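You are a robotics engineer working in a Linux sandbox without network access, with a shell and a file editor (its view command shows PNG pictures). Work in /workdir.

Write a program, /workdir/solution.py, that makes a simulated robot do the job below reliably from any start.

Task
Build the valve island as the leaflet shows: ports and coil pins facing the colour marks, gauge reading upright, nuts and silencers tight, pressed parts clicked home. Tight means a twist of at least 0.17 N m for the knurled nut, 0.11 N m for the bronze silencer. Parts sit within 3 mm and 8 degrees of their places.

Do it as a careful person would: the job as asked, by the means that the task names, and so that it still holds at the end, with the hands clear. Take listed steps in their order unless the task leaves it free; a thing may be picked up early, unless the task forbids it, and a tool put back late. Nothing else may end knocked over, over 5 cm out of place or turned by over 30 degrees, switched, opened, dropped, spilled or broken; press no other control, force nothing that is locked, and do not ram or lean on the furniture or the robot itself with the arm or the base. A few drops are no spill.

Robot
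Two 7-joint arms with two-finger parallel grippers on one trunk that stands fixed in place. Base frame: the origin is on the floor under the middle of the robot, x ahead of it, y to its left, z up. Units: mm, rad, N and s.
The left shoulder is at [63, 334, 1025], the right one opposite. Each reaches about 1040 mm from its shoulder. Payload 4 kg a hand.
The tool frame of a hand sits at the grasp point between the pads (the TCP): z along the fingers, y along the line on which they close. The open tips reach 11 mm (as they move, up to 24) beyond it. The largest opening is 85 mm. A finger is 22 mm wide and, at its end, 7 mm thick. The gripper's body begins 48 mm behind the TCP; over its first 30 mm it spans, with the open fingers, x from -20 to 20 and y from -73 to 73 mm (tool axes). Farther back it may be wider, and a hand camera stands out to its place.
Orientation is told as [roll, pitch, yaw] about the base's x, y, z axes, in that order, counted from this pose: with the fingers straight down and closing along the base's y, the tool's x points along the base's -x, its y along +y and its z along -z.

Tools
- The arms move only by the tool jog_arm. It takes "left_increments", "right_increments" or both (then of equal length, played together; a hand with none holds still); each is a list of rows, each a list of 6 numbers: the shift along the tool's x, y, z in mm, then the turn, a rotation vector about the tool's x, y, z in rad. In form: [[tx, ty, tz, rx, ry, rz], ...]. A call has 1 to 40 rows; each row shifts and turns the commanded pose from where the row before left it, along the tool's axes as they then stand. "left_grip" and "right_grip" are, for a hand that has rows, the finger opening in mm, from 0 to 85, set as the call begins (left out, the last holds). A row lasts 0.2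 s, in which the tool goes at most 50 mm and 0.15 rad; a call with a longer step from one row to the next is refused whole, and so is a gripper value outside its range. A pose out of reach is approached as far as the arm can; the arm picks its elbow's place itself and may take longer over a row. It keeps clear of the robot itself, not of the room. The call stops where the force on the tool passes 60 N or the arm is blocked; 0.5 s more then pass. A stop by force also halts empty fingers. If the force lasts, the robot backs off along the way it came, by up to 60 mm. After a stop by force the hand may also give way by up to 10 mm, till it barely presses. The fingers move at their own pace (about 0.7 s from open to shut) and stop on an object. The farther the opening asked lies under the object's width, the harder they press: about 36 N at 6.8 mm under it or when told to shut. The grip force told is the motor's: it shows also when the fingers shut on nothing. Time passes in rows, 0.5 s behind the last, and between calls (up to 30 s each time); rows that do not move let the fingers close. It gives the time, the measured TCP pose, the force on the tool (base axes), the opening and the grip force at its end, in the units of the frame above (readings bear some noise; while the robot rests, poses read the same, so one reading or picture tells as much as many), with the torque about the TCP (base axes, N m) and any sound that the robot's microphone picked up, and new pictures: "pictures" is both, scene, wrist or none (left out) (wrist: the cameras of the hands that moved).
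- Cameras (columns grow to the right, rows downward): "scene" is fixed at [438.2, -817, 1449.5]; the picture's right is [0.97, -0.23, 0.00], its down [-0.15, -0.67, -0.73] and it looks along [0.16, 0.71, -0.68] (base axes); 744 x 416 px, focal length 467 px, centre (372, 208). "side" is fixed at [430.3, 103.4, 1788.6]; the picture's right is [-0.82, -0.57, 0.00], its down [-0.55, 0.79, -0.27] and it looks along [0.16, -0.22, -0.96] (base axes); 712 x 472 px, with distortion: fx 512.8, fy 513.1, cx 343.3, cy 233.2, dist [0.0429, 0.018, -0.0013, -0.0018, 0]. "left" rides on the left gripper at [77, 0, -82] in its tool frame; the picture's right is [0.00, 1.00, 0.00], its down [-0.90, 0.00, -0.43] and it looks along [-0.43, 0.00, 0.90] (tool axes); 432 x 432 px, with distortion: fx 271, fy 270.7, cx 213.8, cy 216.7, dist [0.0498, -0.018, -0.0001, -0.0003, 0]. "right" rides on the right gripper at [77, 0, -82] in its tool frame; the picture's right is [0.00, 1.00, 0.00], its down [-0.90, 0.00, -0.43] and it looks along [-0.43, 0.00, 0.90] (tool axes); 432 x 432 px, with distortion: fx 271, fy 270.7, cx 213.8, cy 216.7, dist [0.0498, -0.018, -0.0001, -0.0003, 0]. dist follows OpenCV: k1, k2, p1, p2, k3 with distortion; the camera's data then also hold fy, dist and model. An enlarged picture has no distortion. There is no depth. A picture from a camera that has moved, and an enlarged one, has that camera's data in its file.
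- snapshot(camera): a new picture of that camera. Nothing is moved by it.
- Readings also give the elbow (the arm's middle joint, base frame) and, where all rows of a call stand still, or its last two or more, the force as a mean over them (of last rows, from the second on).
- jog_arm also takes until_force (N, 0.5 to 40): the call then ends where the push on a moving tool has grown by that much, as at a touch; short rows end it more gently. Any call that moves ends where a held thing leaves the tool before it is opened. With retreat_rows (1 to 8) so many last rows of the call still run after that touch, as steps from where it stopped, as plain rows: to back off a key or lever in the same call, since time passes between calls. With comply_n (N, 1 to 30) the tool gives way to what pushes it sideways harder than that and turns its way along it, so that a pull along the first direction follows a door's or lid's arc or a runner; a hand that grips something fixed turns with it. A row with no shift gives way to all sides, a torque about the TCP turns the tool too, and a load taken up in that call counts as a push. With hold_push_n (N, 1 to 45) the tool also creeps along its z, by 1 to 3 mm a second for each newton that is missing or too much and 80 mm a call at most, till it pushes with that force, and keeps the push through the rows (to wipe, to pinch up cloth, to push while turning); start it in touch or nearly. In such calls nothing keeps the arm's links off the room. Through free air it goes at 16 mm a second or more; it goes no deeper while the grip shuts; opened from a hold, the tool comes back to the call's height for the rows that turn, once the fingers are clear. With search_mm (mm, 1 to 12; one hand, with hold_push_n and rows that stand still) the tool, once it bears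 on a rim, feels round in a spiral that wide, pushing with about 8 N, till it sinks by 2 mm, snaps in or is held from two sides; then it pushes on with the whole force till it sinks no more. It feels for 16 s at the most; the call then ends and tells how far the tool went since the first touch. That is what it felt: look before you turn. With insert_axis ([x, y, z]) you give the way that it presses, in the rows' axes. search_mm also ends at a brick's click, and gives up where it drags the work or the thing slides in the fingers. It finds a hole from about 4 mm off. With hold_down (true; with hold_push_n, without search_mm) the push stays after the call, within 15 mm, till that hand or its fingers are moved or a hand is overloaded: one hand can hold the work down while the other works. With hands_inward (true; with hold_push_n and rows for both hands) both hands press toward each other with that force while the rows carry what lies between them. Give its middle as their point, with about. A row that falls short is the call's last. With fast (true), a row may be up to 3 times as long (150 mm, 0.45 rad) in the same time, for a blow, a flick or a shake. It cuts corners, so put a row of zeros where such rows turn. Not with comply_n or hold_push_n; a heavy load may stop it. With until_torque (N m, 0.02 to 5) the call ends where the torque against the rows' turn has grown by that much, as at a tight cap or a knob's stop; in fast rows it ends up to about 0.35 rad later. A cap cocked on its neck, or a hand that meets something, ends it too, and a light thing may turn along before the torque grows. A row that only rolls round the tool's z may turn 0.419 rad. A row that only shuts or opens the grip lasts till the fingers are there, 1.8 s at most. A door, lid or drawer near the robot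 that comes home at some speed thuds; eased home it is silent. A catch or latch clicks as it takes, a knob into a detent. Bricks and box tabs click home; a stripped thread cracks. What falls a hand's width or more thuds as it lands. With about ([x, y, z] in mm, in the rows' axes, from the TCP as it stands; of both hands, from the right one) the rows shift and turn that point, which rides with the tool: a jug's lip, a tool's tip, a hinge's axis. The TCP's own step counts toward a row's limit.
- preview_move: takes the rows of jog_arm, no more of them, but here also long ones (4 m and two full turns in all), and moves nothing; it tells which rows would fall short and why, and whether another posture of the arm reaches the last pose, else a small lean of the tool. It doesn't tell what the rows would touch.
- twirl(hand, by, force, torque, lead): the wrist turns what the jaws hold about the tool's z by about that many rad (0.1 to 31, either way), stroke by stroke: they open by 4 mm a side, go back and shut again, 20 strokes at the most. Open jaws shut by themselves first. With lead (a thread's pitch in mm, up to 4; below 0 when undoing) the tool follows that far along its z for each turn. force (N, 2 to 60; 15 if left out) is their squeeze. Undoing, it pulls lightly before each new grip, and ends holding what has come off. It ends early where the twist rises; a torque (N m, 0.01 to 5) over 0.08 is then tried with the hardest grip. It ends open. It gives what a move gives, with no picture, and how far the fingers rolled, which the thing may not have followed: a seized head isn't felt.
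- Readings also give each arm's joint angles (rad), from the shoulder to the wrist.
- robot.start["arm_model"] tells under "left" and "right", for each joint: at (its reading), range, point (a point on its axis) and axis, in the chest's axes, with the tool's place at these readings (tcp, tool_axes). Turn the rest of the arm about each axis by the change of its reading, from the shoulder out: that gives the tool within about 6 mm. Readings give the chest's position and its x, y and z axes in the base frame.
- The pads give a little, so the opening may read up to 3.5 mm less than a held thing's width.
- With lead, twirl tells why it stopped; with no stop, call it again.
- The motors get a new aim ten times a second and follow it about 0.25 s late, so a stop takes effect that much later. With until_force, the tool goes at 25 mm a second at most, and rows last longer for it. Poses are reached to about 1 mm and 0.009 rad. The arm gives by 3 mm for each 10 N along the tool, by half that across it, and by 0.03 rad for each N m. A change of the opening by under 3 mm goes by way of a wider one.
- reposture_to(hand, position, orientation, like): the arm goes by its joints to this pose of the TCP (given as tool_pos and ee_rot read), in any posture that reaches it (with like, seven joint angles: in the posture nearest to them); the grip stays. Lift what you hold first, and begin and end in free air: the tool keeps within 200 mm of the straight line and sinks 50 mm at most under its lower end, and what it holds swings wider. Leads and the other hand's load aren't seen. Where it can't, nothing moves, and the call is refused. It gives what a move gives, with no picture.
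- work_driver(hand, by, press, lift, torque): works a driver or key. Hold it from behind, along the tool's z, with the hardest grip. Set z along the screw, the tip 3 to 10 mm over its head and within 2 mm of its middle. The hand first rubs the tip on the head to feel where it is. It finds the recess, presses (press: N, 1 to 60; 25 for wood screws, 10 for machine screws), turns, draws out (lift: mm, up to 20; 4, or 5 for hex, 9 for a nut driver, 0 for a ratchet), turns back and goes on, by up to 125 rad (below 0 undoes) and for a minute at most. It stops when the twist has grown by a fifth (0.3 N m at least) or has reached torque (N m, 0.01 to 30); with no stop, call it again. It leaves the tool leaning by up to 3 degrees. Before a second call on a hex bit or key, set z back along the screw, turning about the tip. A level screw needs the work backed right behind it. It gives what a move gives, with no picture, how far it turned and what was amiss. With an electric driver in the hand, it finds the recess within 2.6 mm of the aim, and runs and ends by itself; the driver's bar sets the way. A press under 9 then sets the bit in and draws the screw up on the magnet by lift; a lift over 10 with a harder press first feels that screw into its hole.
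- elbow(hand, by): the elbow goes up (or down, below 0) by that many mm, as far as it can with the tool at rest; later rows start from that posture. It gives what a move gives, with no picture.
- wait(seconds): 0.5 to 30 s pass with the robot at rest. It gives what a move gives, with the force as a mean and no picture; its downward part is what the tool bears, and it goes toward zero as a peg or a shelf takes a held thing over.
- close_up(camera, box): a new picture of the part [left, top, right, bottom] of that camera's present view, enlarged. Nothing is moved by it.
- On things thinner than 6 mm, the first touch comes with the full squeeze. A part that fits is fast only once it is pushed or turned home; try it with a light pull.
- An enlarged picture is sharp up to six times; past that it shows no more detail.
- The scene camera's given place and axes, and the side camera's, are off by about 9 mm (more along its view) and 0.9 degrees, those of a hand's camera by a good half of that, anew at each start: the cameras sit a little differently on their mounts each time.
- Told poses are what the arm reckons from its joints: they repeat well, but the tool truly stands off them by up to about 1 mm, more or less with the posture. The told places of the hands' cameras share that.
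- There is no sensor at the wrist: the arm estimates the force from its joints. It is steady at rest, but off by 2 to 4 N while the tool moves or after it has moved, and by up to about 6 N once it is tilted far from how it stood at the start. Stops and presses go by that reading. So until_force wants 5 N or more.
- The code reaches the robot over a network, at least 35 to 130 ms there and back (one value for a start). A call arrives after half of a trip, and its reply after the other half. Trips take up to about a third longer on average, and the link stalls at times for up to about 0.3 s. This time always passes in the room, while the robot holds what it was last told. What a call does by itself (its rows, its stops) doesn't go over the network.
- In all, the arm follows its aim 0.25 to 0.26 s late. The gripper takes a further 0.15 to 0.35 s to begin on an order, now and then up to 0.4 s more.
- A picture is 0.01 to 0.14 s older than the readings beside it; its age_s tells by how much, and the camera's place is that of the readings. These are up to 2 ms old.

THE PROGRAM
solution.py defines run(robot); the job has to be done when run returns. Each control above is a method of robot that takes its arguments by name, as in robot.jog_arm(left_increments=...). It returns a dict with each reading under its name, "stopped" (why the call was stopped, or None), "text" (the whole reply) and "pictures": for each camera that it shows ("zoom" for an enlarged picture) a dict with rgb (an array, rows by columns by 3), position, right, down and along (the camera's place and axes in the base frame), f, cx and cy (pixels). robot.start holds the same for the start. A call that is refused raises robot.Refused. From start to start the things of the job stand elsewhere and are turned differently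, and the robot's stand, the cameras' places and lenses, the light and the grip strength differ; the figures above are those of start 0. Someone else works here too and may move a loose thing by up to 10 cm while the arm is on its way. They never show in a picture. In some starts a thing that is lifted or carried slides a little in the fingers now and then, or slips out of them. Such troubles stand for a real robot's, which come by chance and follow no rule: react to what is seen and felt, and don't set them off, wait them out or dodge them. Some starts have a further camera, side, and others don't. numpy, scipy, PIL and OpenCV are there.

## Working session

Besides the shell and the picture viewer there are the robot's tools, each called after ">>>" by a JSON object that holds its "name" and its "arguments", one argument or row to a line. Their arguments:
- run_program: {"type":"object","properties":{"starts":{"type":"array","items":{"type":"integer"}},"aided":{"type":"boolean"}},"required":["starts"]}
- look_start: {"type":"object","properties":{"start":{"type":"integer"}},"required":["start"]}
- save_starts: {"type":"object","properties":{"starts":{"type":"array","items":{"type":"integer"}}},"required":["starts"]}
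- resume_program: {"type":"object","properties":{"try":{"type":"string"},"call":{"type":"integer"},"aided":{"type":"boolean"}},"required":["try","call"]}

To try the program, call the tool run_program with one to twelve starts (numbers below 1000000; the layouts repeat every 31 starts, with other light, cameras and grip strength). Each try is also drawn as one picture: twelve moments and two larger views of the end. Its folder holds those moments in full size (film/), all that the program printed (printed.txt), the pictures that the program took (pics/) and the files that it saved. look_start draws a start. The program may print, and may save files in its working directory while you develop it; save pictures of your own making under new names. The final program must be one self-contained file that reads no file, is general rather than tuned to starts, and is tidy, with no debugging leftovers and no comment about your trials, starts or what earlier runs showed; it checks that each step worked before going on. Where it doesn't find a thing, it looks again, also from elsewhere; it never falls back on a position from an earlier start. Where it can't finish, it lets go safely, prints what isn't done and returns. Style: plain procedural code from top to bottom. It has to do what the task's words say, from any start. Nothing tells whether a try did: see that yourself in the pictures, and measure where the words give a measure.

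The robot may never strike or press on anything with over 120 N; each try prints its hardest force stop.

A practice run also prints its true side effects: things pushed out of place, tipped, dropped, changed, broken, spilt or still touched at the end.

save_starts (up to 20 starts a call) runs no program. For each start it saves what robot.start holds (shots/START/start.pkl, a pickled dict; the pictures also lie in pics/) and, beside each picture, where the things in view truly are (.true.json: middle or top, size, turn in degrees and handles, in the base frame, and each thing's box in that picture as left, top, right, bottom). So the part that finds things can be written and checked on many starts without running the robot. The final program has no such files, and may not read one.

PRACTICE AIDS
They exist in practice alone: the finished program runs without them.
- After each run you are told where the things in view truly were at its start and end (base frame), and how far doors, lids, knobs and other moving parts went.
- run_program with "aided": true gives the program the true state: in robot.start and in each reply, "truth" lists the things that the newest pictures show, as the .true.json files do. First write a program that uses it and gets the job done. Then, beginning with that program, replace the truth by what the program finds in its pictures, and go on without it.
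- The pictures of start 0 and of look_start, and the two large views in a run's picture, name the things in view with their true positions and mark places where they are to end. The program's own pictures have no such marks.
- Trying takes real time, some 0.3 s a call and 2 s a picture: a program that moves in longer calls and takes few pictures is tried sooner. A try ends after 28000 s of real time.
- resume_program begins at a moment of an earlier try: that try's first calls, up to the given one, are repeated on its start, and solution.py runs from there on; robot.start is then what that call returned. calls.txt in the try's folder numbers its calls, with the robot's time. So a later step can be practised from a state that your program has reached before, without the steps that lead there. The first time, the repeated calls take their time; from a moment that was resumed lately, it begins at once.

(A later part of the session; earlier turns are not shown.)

```bash
cd /workdir; cut -c1-210 runs/053_start220/log.txt | grep -v propped | head -60; cat src/80_handling.py
```

```text
  #70 get_bearings/first close_up pic0
== STEP 1 yellow valve call 70 t 191.3 real 8 parts 17
  #71 look_at/can_reach/in_reach preview_move ['every row is in reach']
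  #72 look_at/travel/move {'left': 2, 'left_grip': 85.0} t 199.9 [780.4, 290.3, 844.5] -35/30 F [-2.0, 2.2, 0.5] M -0.01 w 84.8 0.1 q [-0.5  1.2 -1.1  1.2  0.9  0.8  0.2] el 1198  
  #73 fetch/look_at close_up pic1
  #74 fetch close_up pic2
  #75 park/travel/move {'left': 10} t 217.8 [449.8, 397.9, 1000.4] 0/5 F [-0.9, 0.7, 1.2] M 0.03 w 84.8 0.1 q [-1.   0.4 -1.2  1.8  0.4  1.2 -0.3] el 1410  
  #76 park/unwind/reposture {'position': [450.0, 400.0, 1000.0], 'orientation': [0.0, 0.1, 3.1], 'like': [-1.1, 0.6, -1.5, 1.8, 0.7, 1.3, -0.5]} t 219.1 [449.7, 399.7, 1000.0] -0/5 F [-0.6, 1.9, 1.1] M -0.07 w 
  #77 nudge/can_reach/in_reach preview_move ['every row is in reach']
>> nudge True 1.78 [-56.57  56.57] [ 0.58 -0.33 -0.74]
  #78 nudge/travel/set_fingers {'left': 1, 'left_grip': 0.0} t 221.2 [449.8, 399.6, 1000.0] -0/5 F [-0.3, 2.4, 0.9] M -0.1 w 0.0 30.5 q [-1.1  0.6 -1.4  1.8  0.6  1.2 -0.4] el 1382  
  #79 nudge/travel/move {'left': 11} t 224.0 [808.0, 270.5, 850.1] -30/42 F [-1.0, 0.1, 0.2] M 0.05 w 0.0 30.2 q [-0.6  1.2 -1.1  1.4  1.2  0.5 -0.2] el 1176  
  #80 fetch/nudge/feel_way {'left': 22, 'until_force': 5} t 229.0 [808.5, 271.4, 795.4] -30/42 F [-1.5, 2.7, 0.9] M -0.05 w 0.0 27.5 q [-0.6  1.3 -1.   1.4  1.3  0.4 -0.2] el 1149 STOP ["stopped in row 22 (left
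  #81 fetch/nudge/feel_way {'left': 19, 'until_force': 20} t 233.4 [755.9, 325.2, 794.9] -31/43 F [3.3, -1.2, 6.4] M -0.15 w 0.0 28.4 q [-0.7  1.2 -1.   1.6  1.4  0.3 -0.3] el 1171  
  #82 fetch/nudge/move {'left': 6} t 235.2 [755.9, 325.4, 837.9] -30/42 F [-0.4, 0.6, -0.6] M 0.07 w 0.0 30.0 q [-0.7  1.2 -1.1  1.5  1.3  0.4 -0.2] el 1189  
  #83 look_at/can_reach/in_reach preview_move ['every row is in reach']
  #84 look_at/travel/move {'left': 17, 'left_grip': 85.0} t 240.2 [726.7, 296.2, 845.4] 39/30 F [-0.1, -0.1, 0.6] M -0.03 w 85.3 0.1 q [-0.1  0.9 -0.6  1.4  1.2  1.  -1.7] el 1279  
  #85 fetch/look_at close_up pic3
  #86 fetch close_up pic4
  #87 fetch/can_reach/in_reach preview_move ['every row is in reach']
>> LEG yellow valve left c17.5 w29 o43/43 59/20>-60/20 STAGE [746.02 329.19 755.  ] tilt90 score0.46
  #88 pick_up/travel/move {'left': 8, 'left_grip': 43.0} t 258.9 [763.7, 333.5, 809.9] 59/20 F [-1.8, 2.5, 0.1] M -0.03 w 43.3 0.1 q [-0.1  1.1 -0.6  0.9  1.   1.2 -1.6] el 1202  
  #89 fetch/pick_up/confirm close_up pic5
>> confirm yellow valve 0.6 0.86 [ 0.34  0.01 -0.  ]
  #90 fetch/pick_up/feel_way {'left': 10, 'until_force': 10} t 261.8 [765.3, 332.2, 769.8] 59/20 F [-1.3, 1.2, -0.5] M 0.03 w 43.3 0.0 q [-0.1  1.2 -0.6  0.9  1.   1.2 -1.6] el 1182  
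  #91 fetch/pick_up/set_fingers {'left': 1, 'left_grip': 0.0} t 263.7 [765.3, 332.3, 770.3] 59/20 F [-1.7, 1.7, -0.1] M -0.06 w 30.4 37.7 q [-0.1  1.2 -0.6  0.9  1.   1.2 -1.6] el 1182  
  #92 put_down/carry/move {'left': 37} t 271.8 [512.2, 145.0, 794.3] -60/20 F [-0.7, 1.1, -1.4] M -0.08 w 30.4 38.1 q [-0.5  1.1 -1.2  2.   1.3  0.7 -0.3] el 1238  
  #93 put_down close_up pic6
>> in hand yellow valve 0.68 [-1.32  1.36 -3.  ] [-0.26  0.72 -0.45]
  #94 put_down/move {'left': 2} t 274.0 [511.4, 143.0, 784.9] -60/21 F [-0.6, 0.0, -2.4] M 0.08 w 30.4 37.5 q [-0.5  1.1 -1.1  2.   1.3  0.7 -0.3] el 1235  
  #95 put_down/feel_way {'left': 8, 'until_force': 6} t 276.2 [511.4, 143.2, 771.1] -59/21 F [-1.3, 1.1, -1.0] M 0.08 w 30.4 37.6 q [-0.4  1.1 -1.1  2.   1.4  0.6 -0.4] el 1230  
  #96 put_down/let_go/set_fingers {'left': 1, 'left_grip': 43.0} t 277.4 [511.6, 143.2, 772.0] -59/21 F [-1.0, 1.7, -0.2] M 0.07 w 43.7 0.0 q [-0.4  1.1 -1.1  2.   1.4  0.6 -0.4] el 1230  
  #97 put_down/let_go/move {'left': 3} t 278.7 [511.7, 143.1, 842.1] -59/21 F [0.2, 0.7, -0.8] M -0.09 w 43.7 0.1 q [-0.5  1.  -1.3  1.9  1.2  0.8 -0.2] el 1262  
  #98 park/travel/move {'left': 12} t 282.5 [449.2, 400.0, 999.9] 0/5 F [-1.8, 1.0, 2.1] M -0.16 w 43.7 0.1 q [-1.1  0.6 -1.4  1.8  0.6  1.2 -0.5] el 1382  
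  #99 look_at/can_reach/in_reach preview_move ['every row is in reach']
  #100 look_at/travel/move {'right': 22, 'right_grip': 85.0} t 288.1 [523.0, 117.7, 844.0] 120/30 F [-1.6, -0.6, 2.3] M -0.19 w 85.3 0.1 q [ 0.1  1.5 -1.7  1.1  1.1  1.4  0.9] el 1065  
  #101 fetch/look_at close_up pic7
  #102 fetch close_up pic8
  #103 fetch/can_reach/in_reach preview_move ['every row is in reach']
>> LEG yellow valve right c6.1 w9 o23/23 -151/-40>90/50  [517.49 161.43 755.  ] tilt90 score0.43
  #104 pick_up/travel/move {'right': 20, 'right_grip': 23.0} t 297.0 [465.6, 140.6, 807.1] -151/-40 F [2.1, 0.6, -1.4] M 0.0 w 23.1 0.0 q [ 0.3  1.3 -1.2  1.9  2.1  1.3  1.3] el 1162  
  #105 fetch/pick_up/confirm close_up pic9
>> confirm yellow valve 0.56 0.9 [-0.5  -0.97 -0.  ]
  #106 fetch/pick_up/feel_way {'right': 10, 'until_force': 10} t 299.9 [464.5, 140.9, 768.0] -151/-40 F [1.3, 0.9, -0.2] M -0.02 w 23.1 0.0 q [ 0.4  1.3 -1.2  1.9  2.2  1.3  1.2] el 1133  
  #107 fetch/pick_up/set_fingers {'right': 1, 'right_grip': 0.0} t 301.1 [464.4, 141.0, 768.0] -151/-40 F [1.0, 1.1, -0.1] M -0.03 w 8.8 37.9 q [ 0.4  1.3 -1.2  1.9  2.2  1.3  1.2] el 1133  
  #108 lead_in/carry/move {'right': 28} t 307.5 [674.7, 95.1, 857.9] 90/50 F [-1.0, 1.8, -2.0] M -0.12 w 8.8 37.8 q [-0.1  1.7 -1.9  1.   1.2  1.1  0.8] el 993  
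  #109 fit_load/lead_in close_up pic10
>> in hand yellow valve 0.54 [ 0.75  0.   -0.12] [-0.05  0.12  1.42]
>> manifold 0.56 0.69 [0.25 0.3  0.06]
  #110 fit_load/lead_in/move {'right': 3} t 309.8 [675.4, 114.7, 844.5] 88/50 F [-0.5, 0.7, -1.3] M -0.08 w 8.8 37.9 q [-0.1  1.7 -1.9  1.   1.3  1.   0.7] el 983  
>> above [ 0.3   0.11 13.04  0.    0.   -0.  ]
  #111 fit_load/lead_in/feel_way {'right': 7, 'until_force': 6} t 311.9 [675.4, 114.4, 832.6] 88/50 F [-1.0, 1.8, -0.3] M -0.08 w 8.8 37.4 q [-0.1  1.7 -1.8  1.   1.3  1.   0.8] el 976 STOP ['heard: snap', "sto
>> touch [ 0.2  -0.15  1.17  0.    0.   -0.  ]
>> bear True 3.09 1.0
  #112 press_home/let_go/set_fingers {'right': 1, 'right_grip': 23.0} t 313.1 [675.7, 114.3, 833.6] 88/50 F [-0.6, 1.7, 0.0] M -0.03 w 22.9 0.1 q [-0.1  1.7 -1.8  1.   1.3  1.   0.8] el 977  
  #113 press_home/let_go/move {'right': 3} t 314.3 [675.7, 114.1, 914.0] 88/50 F [-0.2, 1.3, 0.1] M -0.08 w 22.9 0.1 q [-0.   1.6 -1.9  1.   1.2  1.1  0.7] el 1029  
  #114 look_at/can_reach/in_reach preview_move ['every row is in reach']
  #115 look_at/travel/move {'right': 4, 'right_grip': 85.0} t 316.1 [666.8, 89.4, 864.4] 88/30 F [-0.2, 0.4, 1.4] M -0.03 w 85.3 0.1 q [ 0.1  1.5 -1.7  0.9  1.3  1.3  0.6] el 1071  
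  #116 fit_load/look_at close_up pic11
>> sits yellow valve 0.65 [-0.24 -0.51  1.09] [ 0.1   0.61 -1.41]
# ---------------------------------------------------------------- taking and carrying

def feel_way(hand, poses, force, mm=3.0):
    """Moves slowly through the poses, till the push on the tool grows by a force."""
    return jog(hand, rows_through(hand, poses, mm) + still(1), until_force=force)


def raised(hand, mm):
    return shift(z=mm) @ tool_pose(hand)


def holds(hand, grasp):
    return abs(reading(hand, "width") - grasp["width"]) < 3.5


def let_go(hand, opening, rise):
    set_fingers(hand, opening)
    world["load"] = None
    move(hand, raised(hand, rise), within=25)


def confirm(hand, part):
    """A last look at a part from just above it. Gives how far its pose was off, or None if the plan won't do."""
    kind, middle = part["kind"], centre_of(part)
    picture = photograph(hand, middle, 55)
    screens = picture["fingers"] + screens_near(middle, part)
    spin = 0 if kind in ROUND and abs(part["pose"][2, 2]) > 0.99 else 8
    play = [5] * 6 if part["propped"] else [5, 5, 3 * may_stand_in_hole(kind, part["pose"]), 0, 0, spin]
    pose, edges, share = fit_edges(picture, SOLIDS[kind], part["pose"], screens, shift(*middle), play)
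    correction = pose @ inv(part["pose"])
    note("confirm", kind, edges, share, apply(correction, middle) - middle)
    if share < 0.3:
        return np.eye(4)
    if kind in TURNED_OVER and spin:
        other = fit_edges(picture, SOLIDS[kind], pose @ TURNED_OVER[kind], screens, shift(*middle), play)
        note("way up", edges - other[1])
        if other[1] > max(edges + 0.01, 0.4):
            part["pose"] = other[0]
            return None
    return correction if edges > 0.36 and norm(apply(correction, middle) - middle) < 5 else None


def pick_up(part, leg):
    """Takes a loose part as planned. Tells whether it is in the hand."""
    hand, kind = leg["hand"], part["kind"]
    above = corners_of(solids_of(part))[:, 2].max() - apply(leg["from"], [0, 0, 24])[2] + 18
    map_terrain()
    if not travel(hand, shift(z=above) @ leg["from"], leg["opening"]):
        return False
    correction = confirm(hand, part)
    if correction is None:
        return False
    part["pose"], tool = correction @ part["pose"], correction @ leg["from"]
    for _ in range(2):
        feel_way(hand, [shift(z=max(tool_pose(hand)[2, 3] - tool[2, 3] - 3, 0)) @ tool, tool], 10, 5.0)
        if error_to(hand, tool)[0] < 2.5:
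            set_fingers(hand, 0)
            if holds(hand, leg["grasp"]):
                forget(part)
                held = inv(leg["end"]) @ leg["to"] @ twist(untwist(inv(tool) @ tool_pose(hand)) * [1, 0, 1, 0, 1, 0])
                world["load"] = {"hand": hand, "kind": kind, "grasp": leg["grasp"], "held": held}
                return True
            break
    let_go(hand, leg["opening"], above)
    return False


def nudge(part):
    """Pushes a part that no grasp can reach toward more room, or drags it there by its top."""
    for plan in easiest(plan_nudges(part), 8):
        hand, (above, start, end) = plan["hand"], plan["course"]
        make_room_for(hand)
        if can_reach(hand, plan["course"]):
            note("nudge", plan["drags"], plan["cost"], plan["push"][:2, 3], start[:3, 2])
            map_terrain()
            if travel(hand, above, 0):
                if plan["drags"]:
                    feel_way(hand, [shift(z=-10) @ start], 5)
                    start, end = raised(hand, -7), plan["push"] @ raised(hand, -7)
                feel_way(hand, [start, end], 20 if plan["drags"] else 10, 5.0)
                if error_to(hand, end)[0] < 15:
                    part["pose"] = plan["push"] @ part["pose"]
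                back = shift(*-4 * unit(plan["push"][:3, 3])) @ tool_pose(hand)
                move(hand, back, shift(z=50) @ back, mm=15, within=25)
            return


def load_pose():
    return tool_pose(world["load"]["hand"]) @ inv(world["load"]["held"])


def load_cloud():
    """Points on the held part, in the tool's frame."""
    return apply(inv(world["load"]["held"]), cloud_of(world["load"]["kind"]))


def carry(pose):
    """Carries the held part to a pose, or back if the arm can't get there. Tells whether it is there and held."""
    load = world["load"]
    hand = load["hand"]
    map_terrain()
    way = route(hand, tool_pose(hand), pose @ load["held"], float(reading(hand, "width")), load_cloud())
    there = move(hand, *way, mm=30)
    if not there and reading(hand, "width") > 4:
        reached = np.argmin([sum(error_to(hand, stop)) for stop in way])
        move(hand, *way[reached::-1], mm=30)
    return there and holds(hand, load["grasp"])


def sight_load(picture):
    """Finds how the part now sits between the fingers. Tells whether it was made out."""
    load = world["load"]
    kind, pose = load["kind"], load_pose()
    frame = picture["tool"] @ inv(load["grasp"]["tool"]) @ load["grasp"]["axes"]
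    frame[:3, 3] = apply(picture["tool"], [0, 0, 12])
    spin = 4 if load["grasp"]["width"] < 10 else 0.5

    def fitted(solids, slide, reaches=(3.0, 1.5, 0.8)):
        slid = slide is not None
        guess = frame @ slide @ inv(frame) @ pose if slid else pose
        play = [3, 0.6, 1.2, 0.5, 4, spin] if slid else [3, 0.6, 0.7, 0.4, 0.6, spin]
        seen, edges, _ = fit_edges(picture, solids, guess, picture["fingers"], frame, play, reaches, FAINT_EDGE / 3)
        doubt = 0.05 * slid + norm(untwist(inv(frame) @ seen @ inv(pose) @ frame) * [0.016, 0, 0.006, 0, 0.25, 0])
        return {"pose": seen, "edges": edges, "doubt": doubt, "merit": edges - doubt}

    shapes = CLOSE_SHAPES.get(kind, [SOLIDS[kind]])
    fits = [fitted(solids, None, reaches) for solids in shapes for reaches in ((3.0, 1.5, 0.8), (1.0, 0.8))]
    best = max(fits, key=lambda fit: fit["merit"])
    if best["edges"] < 0.7 or best["doubt"] > 0.02:
        # It may have sagged, or have been pushed up by a touch.
        slides = [(solids, shift(x, 0, z) @ turn("y", angle)) for solids in shapes for x in (-6, 0, 6)
                  for z in [0, -5, -10] + [5] * ("free force" in load) for angle in (-24, -12, 0, 12, 24)]
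        slides.sort(key=lambda slide: -fitted(*slide, (3.0,))["merit"])
        best = max([best] + [fitted(*slide) for slide in slides[:10]], key=lambda fit: fit["merit"])
    note("in hand", kind, best["edges"], *np.split(untwist(inv(frame) @ best["pose"] @ inv(pose) @ frame) * [1, 1, 1, 57, 57, 57], 2))
    if best["edges"] < 0.33:
        return False
    load["held"] = inv(best["pose"]) @ picture["tool"]
    return True


def ease_off(hand, free_force):
    """Backs up till the tool no longer presses down."""
    for _ in range(4):
        push = reading(hand, "contact_force")[2] - free_force
        if push < 5:
            break
        jog(hand, rows_through(hand, [raised(hand, 0.35 * push)], 3.0) + still(1))


def put_down(pose, opening, farther=2.0):
    """Stands the held part on the bench, feeling for it down to some way under the pose."""
    load = world["load"]
    hand, kind = load["hand"], load["kind"]
    if not carry(shift(z=25) @ pose):
        return
    sight_load(photograph(hand, apply(tool_pose(hand), [0, 0, 15]), 55))
    move(hand, shift(z=12) @ pose @ load["held"])
    free_force = reading(hand, "contact_force")[2]
    feel_way(hand, [shift(z=-farther) @ pose @ load["held"]], 6, 2.0)
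    ease_off(hand, free_force)
    add_part(kind, settled(kind, pose, BENCH_HEIGHT), False)
    let_go(hand, opening, 70)


def add_part(kind, pose, fitted):
    part = {"kind": kind, "pose": pose, "level": level_of(kind, pose), "propped": False,
            "score": 1.0 if fitted else SURE_SCORE, "share": 0.7, "range": 400.0, "fitted": fitted}
    world["parts"].append(part)
    return part


# ---------------------------------------------------------------- fitting

def sight_manifold(picture, hand, place):
    """The manifold's pose as the arm reckons it in its present posture, from what shows round a place."""
    manifold = world["manifold"][hand]
    fitted = [part for part in world["parts"] if part["fitted"]]
    solids = [body for body in LANDMARKS if norm(body["corners"][0, :2] - place[:2]) < 85]
    for part in fitted:
        if norm(np.subtract(part["place"], place)[:2]) < 85:
            solids += [moved(body, part["place"]) for body in SOLIDS[part["kind"]]]
    screens = picture["fingers"] + placed(SOLIDS[world["load"]["kind"]], load_pose())
    pose, edges, _ = fit_edges(picture, solids, manifold, screens, manifold @ shift(*place),
                               [1.5, 1.5, 0.4, 0, 0, 0.2], (2.5, 1.5, 0.8))
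    note("manifold", edges, _, apply(pose, place) - apply(manifold, place))
    return pose if edges > 0.35 else manifold


def is_caught(hand):
    """Whether the held part stays where it is under a pull that is too light to unseat a valve."""
    free_force = world["load"]["free force"]
    ease_off(hand, free_force)
    before = tool_pose(hand)[2, 3]
    for _ in range(7):
        jog(hand, rows_through(hand, [raised(hand, 2)]) + still(1))
        note("pull", tool_pose(hand)[2, 3] - before, reading(hand, "contact_force")[2] - free_force)
        if tool_pose(hand)[2, 3] > before + 4.5:
            return False
        if reading(hand, "contact_force")[2] < free_force - 5:
            break
    jog(hand, rows_through(hand, [raised(hand, -6)], 3.0) + still(1))
    return True


def lead_in(place):
    """Sets the held part on its pins, stem or port. Gives its goal as the arm reckons it, or None."""
    load = world["load"]
    hand, kind = load["hand"], load["kind"]
    rim, entered = ENTRY[kind.split()[-1]]
    goal = world["manifold"][hand] @ shift(*place)

    def height():
        return load_pose()[2, 3] - goal[2, 3]

    for _ in range(3):
        aside = apply(turn("z", heading_of(goal @ load["held"])), [-20, 0, 0])
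        hover = shift(*aside[:2], rim + 18) @ goal
        map_terrain()
        points = np.vstack([hand_cloud(round(load["grasp"]["width"]))[0], load_cloud()])
        hover = shift(z=max(depth_in_terrain((hover @ load["held"])[None], points, 2)[0] + 5, 0)) @ hover
        if not carry(hover):
            return None
        picture = photograph(hand, apply(tool_pose(hand), [0, 0, 25]), 68)
        if not sight_load(picture):
            return None
        if kind == "gauge":
            load["held"] = inv(read_needle(picture, load_pose())) @ picture["tool"]
        goal = sight_manifold(picture, hand, place) @ shift(*place)
        if not has_room(goal @ load["held"], load["grasp"]["width"]):
            return None
        if not move(hand, *(shift(z=z) @ goal @ load["held"] for z in (height(), rim + 5)), mm=20, within=0.7):
            return None
        load["free force"], world["clicked"] = reading(hand, "contact_force")[2], False
        note("above", untwist(inv(goal) @ load_pose()))
        feel_way(hand, [raised(hand, -rim - 8)], 6)
        note("touch", untwist(inv(goal) @ load_pose()))
        if height() > entered and holds(hand, load["grasp"]) and not world["clicked"]:
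            jog(hand, still(3), hold_push_n=8, search_mm=3, insert_axis=(-tool_pose(hand)[2, :3]).tolist())
            note("search", untwist(inv(goal) @ load_pose()))
        if not holds(hand, load["grasp"]):
            return None
        if kind == "nut" and height() < 3.5:
            # A nut that slides down past the thread's start is upside down.
            load["held"] = TURNED_OVER[kind] @ load["held"]
            move(hand, raised(hand, rim + 15), mm=5, within=25)
            return None
        if height() < entered or world["clicked"] or is_caught(hand):
            return goal
    return None


def bear_down(hand, lowest, free_force):
    """Presses down step by step till a click is heard, the push is hard or the tool is down at a height."""
    for _ in range(8):
        if world["clicked"] or tool_pose(hand)[2, 3] < lowest or reading(hand, "contact_force")[2] > free_force + 32:
            break
        jog(hand, rows_through(hand, [raised(hand, -5)], 2.5) + still(1))
    note("bear", world["clicked"], tool_pose(hand)[2, 3] - lowest, reading(hand, "contact_force")[2] - free_force)
    ease_off(hand, free_force)


def best_way(tools, costs, present, rise):
    """The hand that best reaches one of several ways through poses, and the index of that way."""
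    costs = np.array([costs + strain(hand, tools, rise).sum(0) + 3 * (hand != present) for hand in HANDS])
    hand, index = np.unravel_index(costs.argmin(), costs.shape)
    return HANDS[hand], index


def press_from_above(hand, stack):
    """Presses with shut fingers on the top of a stack of parts, till the lowest clicks home."""
    corners = corners_of([body for part in stack for body in solids_of(part)])
    top = corners[corners[:, 2] > corners[:, 2].max() - 0.5].mean(0)
    choices = [(heading, lean) for heading in range(-90, 91, 15) for lean in (8, 16, 24)]
    tools = np.array([aimed(top, heading, lean) @ shift(9, 0, -fingertip(0)) for heading, lean in choices])
    map_terrain(parts=[part for part in world["parts"] if not any(part is other for other in stack)])
    hand, index = best_way(tools[None], np.minimum(crowding(tools, 0), 20) + np.array(choices)[:, 1] / 10, hand, 30)
    map_terrain(parts=world["parts"] + [{**part, "pose": shift(z=12) @ part["pose"]} for part in stack])
    make_room_for(hand)
    set_fingers(hand, 0)
    world["clicked"] = False
    if travel(hand, shift(z=25) @ tools[index]):
        free_force = reading(hand, "contact_force")[2]
        feel_way(hand, [shift(z=-2) @ tools[index]], 6)
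        bear_down(hand, tools[index][2, 3] - 5, free_force)
        move(hand, raised(hand, 40), mm=15, within=25)


def press_home(goal, opening):
    """Presses the held part till it clicks: in the grip, or else from above with shut fingers."""
    load = world["load"]
    hand = load["hand"]
    bear_down(hand, (goal @ load["held"])[2, 3] - 2, load["free force"])
    let_go(hand, opening, 80)
    if not world["clicked"]:
        press_from_above(hand, [{"kind": load["kind"], "pose": goal}])


def press_back():
    """Presses home anew what was heard to spring from its seat near the hand."""
    hand, spot = world.pop("sprung")
    fitted = [part for part in world["parts"] if part["fitted"]]
    pressed = [part for part in fitted if part["kind"] not in (*THREADS, "coil")]
    for part in sorted(pressed, key=lambda part: norm(part["pose"][:2, 3] - spot[:2]))[:3]:
        press_from_above(hand, [other for other in fitted if norm(np.subtract(other["place"], part["place"])[:2]) < 12])
        if world["clicked"]:
            return
    world["faults"].append("a part sprang from its seat and did not click home again")


def wrench_pose(seat, thread, heading, height, x=0.0, y=0.0):
    """The tool round a screwed part, with its fingertips at one of the thread's heights."""
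    tips = aimed([3 + x, y, thread[height]], 0, thread["lean"])
    return seat @ turn("z", heading) @ tips @ shift(z=-fingertip(24))


def roll_down(hand, seat, thread, heading, rounds):
    """Spins a part down its thread: each pad in turn strokes past it, as a thumb and a finger would."""
    middle = wrench_pose(seat, thread, heading, "rolling")
    move(hand, middle, mm=10, within=1.0)
    lap = [wrench_pose(seat, thread, heading, "rolling", side * x, -4 * side) for side in (1, -1) for x in (-12, 12)]
    for done in range(0, rounds, 8):
        rows = rows_of([middle, *lap * min(rounds - done, 8), middle])
        jog(hand, still(2) + rows + still(1), thread["opening"])
    set_fingers(hand, 33)


def tighten_once(hand, seat, thread, heading):
    """One stroke with the hardest grip. Gives the twists that the part stood fast against.

    Once it no longer turns along, its corners force the pads apart. The twist is then at its
    height, and is read as what the arm is relieved of on letting go.
    """
    poses = [wrench_pose(seat, thread, heading - angle, "tightening", 1) for angle in range(-STROKE, STROKE + 1, 6)]
    move(hand, poses[0], within=1.0)
    set_fingers(hand, 0)
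    least, twists = reading(hand, "width"), []
    for row in rows_of(poses):
        least = min(least, reading(hand, "width"))
        if least < 15 or jog(hand, [row] + still(1))["stopped"]:
            break
        if reading(hand, "width") > least + 0.55:
            loaded = moment_about(hand, seat)
            note("climb", float(least), float(reading(hand, "width")))
            set_fingers(hand, 33)
            twists.append(loaded - moment_about(hand, seat))
            note("twist", twists[-1])
            if twists[-1] > 1.2 * thread["twist"]:
                return twists
            set_fingers(hand, 0)
            least = reading(hand, "width")
    set_fingers(hand, 33)
    return twists


def moment_about(hand, seat):
    arm = tool_pose(hand)[:3, 3] - seat[:3, 3]
    return reading(hand, "moment")[2] + np.cross(arm / 1000, reading(hand, "contact_force"))[2]


def screw_home(hand, thread, seat):
    """Spins a started part down its thread and tightens it. Gives the twist that it stood."""
    headings = np.arange(-90, 91, 10)
    sweeps = np.array([[wrench_pose(seat, thread, heading + angle, "tightening") for heading in headings]
                       for angle in (-STROKE, 0, STROKE)])
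    costs = sum(np.minimum(crowding(poses, 33), 20) for poses in sweeps) + (headings / thread["heading"]) ** 4
    worker, index = best_way(sweeps, costs, hand, 0)
    hand, heading, seat = worker, headings[index], world["manifold"][worker] @ inv(world["manifold"][hand]) @ seat
    ready = wrench_pose(seat, thread, heading, "rolling")
    make_room_for(hand)
    if not (can_reach(hand, [shift(z=35) @ ready, ready]) and travel(hand, shift(z=35) @ ready, 33)
            and move(hand, ready, mm=20)):
        raise RuntimeError("the fingers could not get round a part to screw it down")
    twists, latest = [], []
    for rounds in (thread["rounds"], 3, 3, 3, 0, 6, 0, 12, 0):
        if rounds and not latest:
            roll_down(hand, seat, thread, heading, rounds)
        latest = tighten_once(hand, seat, thread, heading)
        twists += latest
        if max(twists, default=0) > 1.2 * thread["twist"] or len(twists) > 5:
            break
    move(hand, raised(hand, 50))
    return max(twists, default=0)


def start_thread(hand, seat):
    """Turns the held part into its thread and lets go of it."""
    start = tool_pose(hand)
    jog(hand, rows_of([seat @ turn("z", -angle) @ inv(seat) @ start for angle in np.linspace(0, FIRST_TURN, 7)]))
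    ease_off(hand, world["load"]["free force"])
    let_go(hand, 33, 30)


def sits_right(picture, kind, goal, own=None):
    """A part's pose near its goal, or None if it isn't there; and whether that is close enough."""
    middle = apply(goal, middle_of(kind))
    spin = 0 if kind in ROUND else 5
    pose, edges, _ = fit_edges(picture, SOLIDS[kind], goal, picture["fingers"] + screens_near(middle, own),
                               shift(*middle), [2, 2, 1, 1, 1, spin], (3.0, 2.0, 1.0))
    pose = read_needle(picture, pose) if kind == "gauge" else pose
    error = untwist(inv(goal) @ pose)
    note("sits", kind, edges, error[:3], np.degrees(error[3:]))
    return (pose, norm(error[:3]) < 3 and np.degrees(norm(error[3:])) < 6) if edges > 0.35 else (None, False)


def fit_load(place, opening):
    """Fits the held part at its place, lets go and looks at it. Tells whether it is on the island."""
    hand, kind = world["load"]["hand"], world["load"]["kind"]
    goal = lead_in(place)
    if goal is None:
        return False
    if kind in THREADS:
        start_thread(hand, goal)
        fast = screw_home(hand, THREADS[kind], goal) >= THREADS[kind]["twist"]
    elif kind == "coil":
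        fast = False
        ease_off(hand, world["load"]["free force"])
        let_go(hand, opening, 50)
    else:
        press_home(goal, opening)
        fast = world["clicked"]
    hand = working_hand()
    picture = look_at(hand, apply(goal, middle_of(kind)), heading_of(tool_pose(hand)), 180, 55)
    pose, right = sits_right(picture, kind, goal)
    if pose is None and not fast:
        return False
    if kind in THREADS and not fast:
        world["faults"].append(f"a {kind} did not stand the twist asked for")
    elif not (right if kind == "coil" else fast):
        add_part(kind, pose, False)
        return False
    add_part(kind, world["bench"] @ shift(*place), True)["place"] = place
    return True
```

```bash
cd /workdir && ./mk.sh dev/none.py && cat src/90_job.py src/70_looking.py src/30_arms.py
```

```text
# ---------------------------------------------------------------- the job

def loose(kind):
    return [part for part in parts_of(kind) if not part["fitted"]]


def loose_near(kind, spot):
    near = [part for part in loose(kind) if norm(centre_of(part) - spot) < 40]
    return min(near, key=lambda part: norm(centre_of(part) - spot), default=None)


def choose_part(kind, goal):
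    """The loose part of a kind that is easiest to bring to the goal."""
    def effort(part):
        legs = plan_legs(part, goal, thorough=False)
        return (legs[0]["cost"] if legs else 20) + 8 * part.get("misses", 0) + 10 * (part["score"] < SURE_SCORE)

    return loose(kind)[0] if len(loose(kind)) == 1 else min(loose(kind), key=effort)


def in_danger_from(part):
    """A top-heavy part that stands so close to this one that it would topple when this one is lifted."""
    points, above = apply(part["pose"], cloud_of(part["kind"])), centre_of(part) + [0, 0, 1000]
    overlap = 1 if tilt_of(part["pose"]) < 10 else -2
    return next((other for other in world["parts"] if other is not part and not other["fitted"]
                 and is_top_heavy(other) and hidden(points, above, solids_of(other), overlap).any()), None)


def fetch(part, goal, direct=True):
    """Looks closely at a loose part and picks it up. Gives the plan that it followed, or None."""
    kind, spot, way_up, misses = part["kind"], centre_of(part), part["pose"][:3, 2], part.get("misses", 0)
    legs = plan_legs(part, goal, thorough=False)
    hand = legs[0]["hand"] if legs else HANDS[int(spot[1] < 0)]
    heading = heading_of(legs[0]["from"]) if legs else bearing(hand, spot)
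    take_stock(look_at(hand, spot, heading + (0, 40, -40)[misses % 3], own=part))
    spot = centre_of(loose_near(kind, spot) or part)
    take_stock(photograph(hand, spot, 70), anew=spot)
    part = loose_near(kind, spot)
    if part is None:
        return None
    if kind in TURNED_OVER and part["pose"][:3, 2] @ way_up < -0.5:
        part["pose"] = part["pose"] @ TURNED_OVER[kind]
    part["misses"] = misses + 1
    if direct and misses < 3 and in_danger_from(part):
        stand_in_open(in_danger_from(part))
        return None
    skipped = 2 * max(misses - 1, 0)
    legs = easiest(plan_legs(part, goal, direct=direct), 15 + skipped)
    for leg in (legs[skipped:] + legs[:skipped])[:15]:
        hand = leg["hand"]
        make_room_for(hand)
        if can_reach(hand, leg["course"]):
            note("leg", kind, leg, part)
            return leg if pick_up(part, leg) else None
    nudge(part)
    return None


def clear_hand():
    """Stands a part that is still held on the bench; looks for one that has slipped out."""
    load = world["load"]
    hand, kind = load["hand"], load["kind"]
    if reading(hand, "width") > 4:
        map_terrain()
        spot = min(free_spots(), key=lambda spot: norm(spot - tool_pose(hand)[:2, 3]))
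        # A part that has slid to another width may hang much lower.
        sag = 0 if holds(hand, load["grasp"]) else 60
        load["held"] = inv(shift(z=-sag) @ load_pose()) @ tool_pose(hand)
        load["grasp"] = {**load["grasp"], "width": float(reading(hand, "width"))}
        rests = attitudes(kind, True) + [rest for rest in attitudes(kind, False) if tilt_of(rest) > 80]
        rest = max((rest @ spin for rest in rests for spin in symmetries(kind, FINGERS_DOWN)),
                   key=lambda rest: np.sum(rest[:3, :3] * load_pose()[:3, :3]))
        put_down(settled(kind, shift(*spot) @ rest, BENCH_HEIGHT), load["grasp"]["width"] + 14, sag + 8)
    if world["load"] and reading(hand, "width") > 4:
        raise RuntimeError(f"the {kind} could not be carried on")
    if world["load"]:
        world["load"] = None
        below = np.r_[apply(tool_pose(hand), [0, 0, 15])[:2], BENCH_HEIGHT + 15]
        move(hand, raised(hand, max(900 - tool_pose(hand)[2, 3], 0)), within=25)
        take_stock(look_at(hand, below, bearing(hand, below), 280))


def stand_in_open(part):
    """Takes a loose part to a free place on the bench."""
    leg = fetch(part, world["bench"] @ shift(*dict(STEPS)[part["kind"]]), direct=False)
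    if leg:
        put_down(leg["end"], leg["release"])
    if world["load"]:
        clear_hand()


def gets_hemmed_in(part):
    """Whether the parts that are fitted before it would leave the hand much less room to take it."""
    if abs(apply(inv(world["bench"]), centre_of(part))[0]) > 130:
        return False
    last = max(index for index, (kind, _) in enumerate(STEPS) if kind == part["kind"])
    costs = []
    for steps in (STEPS[:last], []):
        map_terrain(parts=[{"kind": kind, "pose": world["bench"] @ shift(*place)} for kind, place in steps])
        costs.append(stances(part["kind"], part["pose"])["cost"].min())
        if costs[0] < 7:
            return False
    return costs[0] > costs[1] + 3


def bring_forward():
    """Stands such parts in the open as the growing island would put out of reach."""
    for _ in range(6):
        part = next(filter(gets_hemmed_in, world["parts"]), None)
        if part is None:
            break
        stand_in_open(part)
    map_terrain()


def do_step(kind, place):
    """Brings one part to its place and fits it, trying anew after any mishap."""
    goal, searches = world["bench"] @ shift(*place), 0
    for _ in range(16):
        while not loose(kind):
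            if searches == 3:
                raise RuntimeError(f"no loose {kind} was found")
            searches += 1
            search_bench(kind)
        leg = fetch(choose_part(kind, goal), goal)
        if leg is None:
            continue
        if not leg["last"]:
            put_down(leg["end"], leg["release"])
        elif fit_load(place, leg["release"]):
            return
        if world["load"]:
            clear_hand()
    raise RuntimeError(f"the {kind} could not be fitted")


def inspect():
    """Looks the finished island over once more, and notes the parts that are not at their places."""
    for hand, y in (("left", 81), ("left", -27), ("right", -170)):
        manifold = world["manifold"][hand]
        picture = look_at(hand, apply(manifold, [0, y, 30]), 0, 200, 100)
        for part in world["parts"]:
            if part["fitted"] and abs(part["place"][1] - y) < 65:
                if not sits_right(picture, part["kind"], manifold @ shift(*part["place"]), part)[1]:
                    world["faults"].append(f"a {part['kind']} was not seen to sit right")


def withdraw():
    """Stands on the bench whatever is still held, and takes both hands clear."""
    for action in [clear_hand] * bool(world["load"]) + [lambda: park("left"), lambda: park("right")]:
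        try:
            action()
        except Exception as trouble:
            print(f"While withdrawing: {trouble}.")


def run(robot):
    world.clear()
    world.update({"robot": robot, "reading": robot.start, "lens": robot.start["pictures"],
                  "arms": robot.start["arm_model"], "mount error": {hand: np.eye(4) for hand in HANDS},
                  "manifold": {}, "parts": [], "load": None, "searches": 0, "clicked": False, "faults": []})
    steps = list(STEPS)
    try:
        get_bearings()
        bring_forward()
        while steps:
            do_step(*steps[0])
            steps.pop(0)
            if "sprung" in world:
                press_back()
        inspect()
    except Exception as trouble:
        world["faults"].append(str(trouble))
    if steps:
        world["faults"].append("still to be fitted: " + ", ".join(kind for kind, _ in steps))
    withdraw()
    print("Not done: " + "; ".join(world["faults"]) + "." if world["faults"] else "The valve island is built.")
# ---------------------------------------------------------------- looking round

def travel(hand, pose, opening=None):
    """Takes the hand over everything on the bench to a pose, where it is to have an opening."""
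    width = min(float(reading(hand, "width")), 85)
    narrow, wide = sorted((width, width if opening is None else opening))
    if wide - narrow < 5 or np.isfinite(crowding(np.array([tool_pose(hand), pose]), round(wide))).all():
        return move(hand, *route(hand, tool_pose(hand), pose, wide), grip=opening)
    set_fingers(hand, narrow)
    there = move(hand, *route(hand, tool_pose(hand), pose, narrow))
    if there and opening > narrow:
        set_fingers(hand, opening)
    return there


def reposture(hand, pose, joints):
    """Takes the arm by its joints to a pose and a posture. Tells whether it found a way in a few goes."""
    orientation = Rotation.from_matrix((pose @ turn("y", 180))[:3, :3]).as_euler("xyz").tolist()
    for _ in range(3):
        try:
            command("reposture_to", hand=hand, position=pose[:3, 3].tolist(), orientation=orientation, like=joints)
            return True
        except world["robot"].Refused:
            continue
    return False


def unwind(hand):
    """Brings the arm to its resting posture: at once, or else in stages that keep the hand high and off the wall."""
    if reposture(hand, rest_pose(hand), REST_JOINTS):
        return
    joints, shares = reading(hand, "joint angles"), np.linspace(0.1, 1, 10)[:, None]
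    courses = [joints + shares * (REST_JOINTS - joints) + np.sin(np.pi * shares) * [swing, rise, 0, fold, 0, 0, 0]
               for swing in (-0.4, 0, 0.4) for rise in (-0.5, -0.25, 0) for fold in (-0.3, 0, 0.3)]

    def clearance(course):
        poses = np.array([arm_at(hand, stage)[0] for stage in course])
        x, y, z = np.vstack([poses[:, :3, 3], wrist(poses)]).T
        return min(z.min() - BENCH_HEIGHT - 100, rest_pose(hand)[0, 3] + 170 - x.max(), (SIDE[hand] * y).min())

    course = max(courses, key=clearance)
    if clearance(course) < 0 or not all(reposture(hand, arm_at(hand, stage)[0], stage.tolist()) for stage in course):
        raise RuntimeError(f"the {hand} arm could not be unwound")


def park(hand):
    """Takes a hand to its rest and unwinds its arm there. Tells whether anything had to move."""
    away = error_to(hand, rest_pose(hand))[0] > 20
    if away:
        (travel if "terrain" in world else move)(hand, rest_pose(hand))
    wound = abs(reading(hand, "joint angles") - REST_JOINTS).max() > 0.25
    if wound:
        unwind(hand)
    return away or wound


def make_room_for(hand):
    """Parks the other hand, and this one too if its arm has drifted into a cramped posture."""
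    park(HANDS[hand == HANDS[0]])
    joints = reading(hand, "joint angles")
    if joints[1] < 0.2 or joints[5] < 0 or abs(joints[2] - REST_JOINTS[2]) > 0.9:
        park(hand)


def least_contortion(hand, poses):
    """The cost of the easier way through the poses, and whether that is by way of the arm's rest."""
    direct = contortion(hand, reading(hand, "joint angles"), poses)
    return (direct, False) if direct < 1.5 else min((direct, False), (contortion(hand, REST_JOINTS, poses) + 1.5, True))


def easiest(plans, count):
    """The best few of some plans once the arm's contortion along their courses is counted in."""
    ranked = []
    for plan in sorted(plans, key=lambda plan: plan["cost"]):
        if sum(other["cost"] <= plan["cost"] for other in ranked) < count:
            ranked.append({**plan, "cost": plan["cost"] + least_contortion(plan["hand"], plan["course"])[0]})
    return sorted(ranked, key=lambda plan: plan["cost"])[:count]


def can_reach(hand, poses):
    """Whether the empty hand can go through the poses, if need be from its rest."""
    if least_contortion(hand, poses)[1]:
        park(hand)
    return in_reach(hand, poses) or (park(hand) and in_reach(hand, poses))


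def find_manifold():
    """The manifold's rough pose, looked for from one place after another."""
    for hand, x, y in (("left", 660, -40), ("right", 660, -40), ("left", 560, 100), ("right", 560, -150)):
        make_room_for(hand)
        move(hand, viewpoint([x, y, BENCH_HEIGHT + MANIFOLD_HEIGHT], 330, -20 * SIDE[hand]), grip=85)
        score, pose = spot_manifold(photograph(hand))
        if score > 0.4:
            return pose
    raise RuntimeError("the manifold was not found")


def calibrate(hand, manifold):
    """Finds how the hand's camera sits on its mount. Gives the manifold's pose as this arm reckons it."""
    make_room_for(hand)
    side, pictures = SIDE[hand], []
    for farther in (0, 30):
        for y, distance, heading, lean in ((-50, 200, -20, 27), (40, 180, -65, 30), (0, 270, -35, 35),
                                           (30, 220, -20, 50), (50, 190, 25, 40), (110, 200, -5, 27)):
            move(hand, viewpoint(apply(manifold, [0, y * side, 0]), distance + farther, heading * side, lean), grip=85)
            pictures.append(photograph(hand))
        error, pose, misfit = solve_mount(pictures, manifold)
        if misfit < 0.7:
            world["mount error"][hand] = error
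            return pose
    raise RuntimeError(f"the {hand} hand's camera could not make out the manifold")


def survey_views(hand, variant=0):
    """Pictures of the hand's half of the bench. Each variant looks from other places."""
    make_room_for(hand)
    dx, dy, heading = ((0, 0, 0), (45, -75, 0), (-10, 60, -30))[variant % 3]
    pictures = []
    for x, y in ((30, 120), (-210, 120), (-210, 390), (30, 390)):
        point = apply(world["manifold"][hand], [x + dx, (y + dy) * SIDE[hand] - 40, -MANIFOLD_HEIGHT])
        views = [viewpoint(point, 310, heading * SIDE[hand], lean) for lean in (CAMERA_LEAN, 33, 40)]
        view = next((view for view in views if np.isfinite(strain(hand, view, 0))), views[0])
        if "terrain" in world:
            travel(hand, view, 85)
        else:
            move(hand, view, grip=85)
        pictures.append(photograph(hand))
    return pictures


def read_survey(pictures):
    """Takes stock of the standing parts first, and looks for lying ones while any are lacking."""
    for picture in pictures:
        take_stock(picture, thorough=False)
    for picture in pictures:
        if any(len(parts_of(kind)) < COUNT[kind] for kind in SOLIDS):
            take_stock(picture)
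    map_terrain()


def get_bearings():
    """Finds the manifold, the leaflet and the loose parts."""
    for hand in HANDS:
        park(hand)
    manifold, pictures = find_manifold(), []
    for hand in HANDS:
        manifold = world["manifold"][hand] = calibrate(hand, manifold)
        pictures += survey_views(hand)
    world["bench"] = twist(np.mean([untwist(pose) for pose in world["manifold"].values()], 0))
    world["leaflet"] = find_leaflet(pictures)
    read_survey(pictures)
    for kind in SOLIDS:
        if world["searches"] < 2 and len(parts_of(kind)) < COUNT[kind]:
            search_bench(kind)


def search_bench(kind):
    """Looks the bench over anew, from other places than before, till all parts of a kind are known."""
    world["searches"] += 1
    map_terrain()
    for hand in sorted(HANDS, key=lambda hand: -error_to(hand, rest_pose(hand))[0]):
        if len(parts_of(kind)) < COUNT[kind]:
            read_survey(survey_views(hand, world["searches"]))


def look_at(hand, point, heading, distance=200.0, radius=None, own=None):
    """Brings the camera to where it has a clear view of a point, and takes a picture."""
    make_room_for(hand)
    map_terrain()
    choices = [(turned, lean, farther) for turned in range(-180, 180, 15) for lean in (10, 20, 30, 40, 50)
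               for farther in (0, 50, 100)]
    views = np.array([viewpoint(point, distance + farther, heading + turned, lean)
                      for turned, lean, farther in choices])
    costs = np.array([abs(turned) / 25 + abs(lean - 27) / 12 + farther / 40 for turned, lean, farther in choices])
    costs += 0.5 * strain(hand, views, 0) + 3 * crowding(shift(z=-15) @ views, 85)
    screens = screens_near(point, own)
    targets = point + np.array([[9, 9, 3], [9, -9, 3], [-9, 9, 3], [-9, -9, 3]])
    plans = [{"cost": cost + 2 * hidden(targets, (view @ CAMERA_MOUNT)[:3, 3], screens).sum(), "hand": hand,
              "course": [view]} for view, cost in zip(views, costs) if np.isfinite(cost)]
    for plan in easiest(plans, 8):
        if can_reach(hand, plan["course"]):
            travel(hand, *plan["course"], 85)
            break
    return photograph(hand) if radius is None else photograph(hand, point, radius)
# ---------------------------------------------------------------- arms

FINGERS_DOWN = turn("x", 180)       # the hand's camera is on the side away from the robot
UPPER_ARM = 421.0
FOREARM = 314.5
WRIST_BEHIND_TCP = 309.5
CAMERA_LEAN = 25.5
CAMERA_MOUNT = shift(77, 0, -82) @ turn("y", -CAMERA_LEAN) @ turn("z", 90)
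REST_JOINTS = [-1.12, 0.61, -1.47, 1.77, 0.67, 1.27, -0.49]     # either arm at rest, its elbow up and out
# The least and most for each joint that keep it off its stops, the elbow up and out, and the wrist bent.
EASY_JOINTS = np.array([[-2.8, 0.3, -2.2, 0.3, -2.7, 0.45, -2.7], [2.8, 1.6, -0.3, 2.35, 2.7, 1.8, 2.7]])


def command(name, **arguments):
    reply = getattr(world["robot"], name)(**arguments)
    if "left_tool_pos" in reply:
        world["reading"] = reply
    sounds = "".join(line for line in reply["text"].splitlines() if line.startswith("heard"))
    if "snap" in sounds:
        world["clicked"] = True
        world.pop("sprung", None)
    if "pop" in sounds:
        world["sprung"] = (working_hand(), apply(tool_pose(working_hand()), [0, 0, 20]))
    return reply


def reading(hand, name):
    return np.array(world["reading"][hand + "_" + name], float)


def tool_pose(hand):
    roll, pitch, yaw = np.degrees(reading(hand, "ee_rot"))
    return shift(*reading(hand, "tool_pos")) @ turn("z", yaw) @ turn("y", pitch) @ turn("x", roll) @ turn("y", 180)


def aimed(point, heading, lean):
    """The tool at a point, its fingers leaning toward a heading, its camera on top."""
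    return shift(*point) @ turn("z", heading) @ turn("y", -lean) @ FINGERS_DOWN


def shoulder(hand):
    return np.array([60.0, 330.0 * SIDE[hand], 1025.0])


def bearing(hand, point):
    way = np.asarray(point)[..., :2] - shoulder(hand)[:2]
    return np.degrees(np.arctan2(way[..., 1], way[..., 0]))


def wrapped(degrees):
    return (degrees + 180) % 360 - 180


def wrist(poses):
    return poses[..., :3, 3] - WRIST_BEHIND_TCP * poses[..., :3, 2]


def heading_of(poses):
    """Where the tool's camera would point to if the tool were set upright."""
    axes = poses[..., :3, :3] * [1, -1, -1]
    return np.degrees(np.arctan2(axes[..., 1, 0] - axes[..., 0, 1], axes[..., 0, 0] + axes[..., 1, 1]))


def wrist_turn(hand, poses):
    """How far the last joint is turned at each pose, if the elbow stands up and out."""
    way = wrist(poses) - shoulder(hand)
    span = np.clip(norm(way, axis=-1, keepdims=True), 250, 725)
    outward = unit(np.cross([0, 0, SIDE[hand]], way))
    to_elbow = unit(outward + SIDE[hand] * np.cross(unit(way), outward))
    along = (span ** 2 + FOREARM ** 2 - UPPER_ARM ** 2) / (2 * span)
    forearm = along * unit(way) - np.sqrt(FOREARM ** 2 - along ** 2) * to_elbow
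    return np.degrees(np.arctan2(*(np.sum(forearm * poses[..., :3, axis], -1) for axis in (1, 0))))


def coordinates(hand, pose, turned=None):
    """Place, lean and heading, the heading counted so that no move crosses the last joint's stop."""
    turned = wrist_turn(hand, pose) if turned is None else turned
    middle = bearing(hand, wrist(pose)) - 50 * SIDE[hand]
    heading = middle + wrapped(heading_of(pose) - turned - middle) + turned
    lean = untwist(pose @ FINGERS_DOWN @ turn("z", -heading))
    return np.r_[pose[:3, 3], lean[3:], heading]


def path_through(hand, poses, mm, rad, turned=None):
    """The poses, with steps of at most mm and rad filled in between."""
    stages = [coordinates(hand, poses[0], turned)]
    for pose in poses[1:]:
        first = stages[-1]
        way = coordinates(hand, pose) - first
        if abs(wrapped(way[6])) < 35:
            way[6] = wrapped(way[6])
        count = int(np.ceil(max(norm(way[:3]) / mm, (norm(way[3:6]) + abs(np.radians(way[6]))) / rad) - 1e-6))
        stages += [first + way * (i + 1) / count for i in range(count)]
    return [twist(stage) @ turn("z", stage[6]) @ FINGERS_DOWN for stage in stages]


def arm_at(hand, joints):
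    """The tool's pose at these joint angles, and how it shifts (in m) and turns with each of them."""
    model = world["arms"][hand]
    link, points, axes = shift(*world["reading"]["chest position"]), [], []
    for point, axis, angle in zip(np.array(model["point"]), np.array(model["axis"]), joints - model["at"]):
        points.append(apply(link, point))
        axes.append(link[:3, :3] @ axis)
        link = link @ twist(np.r_[point, angle * axis]) @ shift(*-point)
    pose = link @ shift(*model["tcp"])
    pose[:3, :3] = link[:3, :3] @ np.transpose(model["tool_axes"])
    return pose, np.c_[np.cross(axes, pose[:3, 3] - points) / 1000, axes].T


def contortion(hand, joints, poses):
    """A cost for how far the joints, moving as little as they can, leave their easy range along the poses."""
    course = [np.array(joints)]
    start, turned = arm_at(hand, course[0])[0], -SIDE[hand] * np.degrees(joints[6])
    for aim in path_through(hand, [start, *poses], 30.0, 0.1, turned):
        pose, rates = arm_at(hand, course[-1])
        miss = np.r_[(aim[:3, 3] - pose[:3, 3]) / 1000, untwist(aim @ inv(pose))[3:]]
        course.append(course[-1] + rates.T @ np.linalg.solve(rates @ rates.T + 4e-4 * np.eye(6), miss))
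    excess = abs(course - np.clip(course, *EASY_JOINTS)).max(0)
    return min(np.sum((excess / 0.12) ** 2), 40.0)


def rows_of(path):
    return [untwist(inv(a) @ b).tolist() for a, b in zip(path, path[1:])]


def rows_through(hand, poses, mm=45.0, rad=0.13):
    """The rows that take the tool from where it is through the poses."""
    last_joint = np.degrees(reading(hand, "joint angles")[6])
    return rows_of(path_through(hand, [tool_pose(hand), *poses], mm, rad, -SIDE[hand] * last_joint))


def jog(hand, rows, grip=None, **options):
    if grip is not None:
        options[hand + "_grip"] = float(np.clip(grip, 0, 85))
    for first in range(0, len(rows), 40):
        reply = command("jog_arm", **{hand + "_increments": rows[first:first + 40]}, **options)
        if reply["stopped"]:
            break
    return reply


def still(count):
    return [[0.0] * 6] * count


def set_fingers(hand, opening):
    jog(hand, still(1), opening)


def error_to(hand, pose):
    """How far the tool is from a pose, in mm and degrees."""
    error = untwist(inv(tool_pose(hand)) @ pose)
    return norm(error[:3]), np.degrees(norm(error[3:]))


def move(hand, *poses, mm=45.0, rad=0.13, grip=None, within=3.0):
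    """Goes through the poses and trims the last one. Tells whether the tool got there."""
    reply = jog(hand, rows_through(hand, poses, mm, rad) + still(1), grip)
    for _ in range(4):
        off, askew = error_to(hand, poses[-1])
        blocked = reply["stopped"] or norm(reading(hand, "contact_force")) > 20
        if blocked or off > 25 or askew > 10 or (off < within and askew < within):
            break
        reply = jog(hand, rows_through(hand, poses[-1:], 10.0) + still(1))
    off, askew = error_to(hand, poses[-1])
    return not reply["stopped"] and off < 3 and askew < 3


def viewpoint(point, distance, heading, lean=CAMERA_LEAN):
    """The tool pose from which the hand's camera looks straight at a point."""
    camera = aimed([0, 0, 0], heading, lean) @ CAMERA_MOUNT
    return aimed(np.asarray(point) - apply(camera, [0, 0, distance]), heading, lean)


def rest_pose(hand):
    return aimed([450, 400 * SIDE[hand], 1000], 0, 5)


def working_hand():
    return max(HANDS, key=lambda hand: error_to(hand, rest_pose(hand))[0])
```

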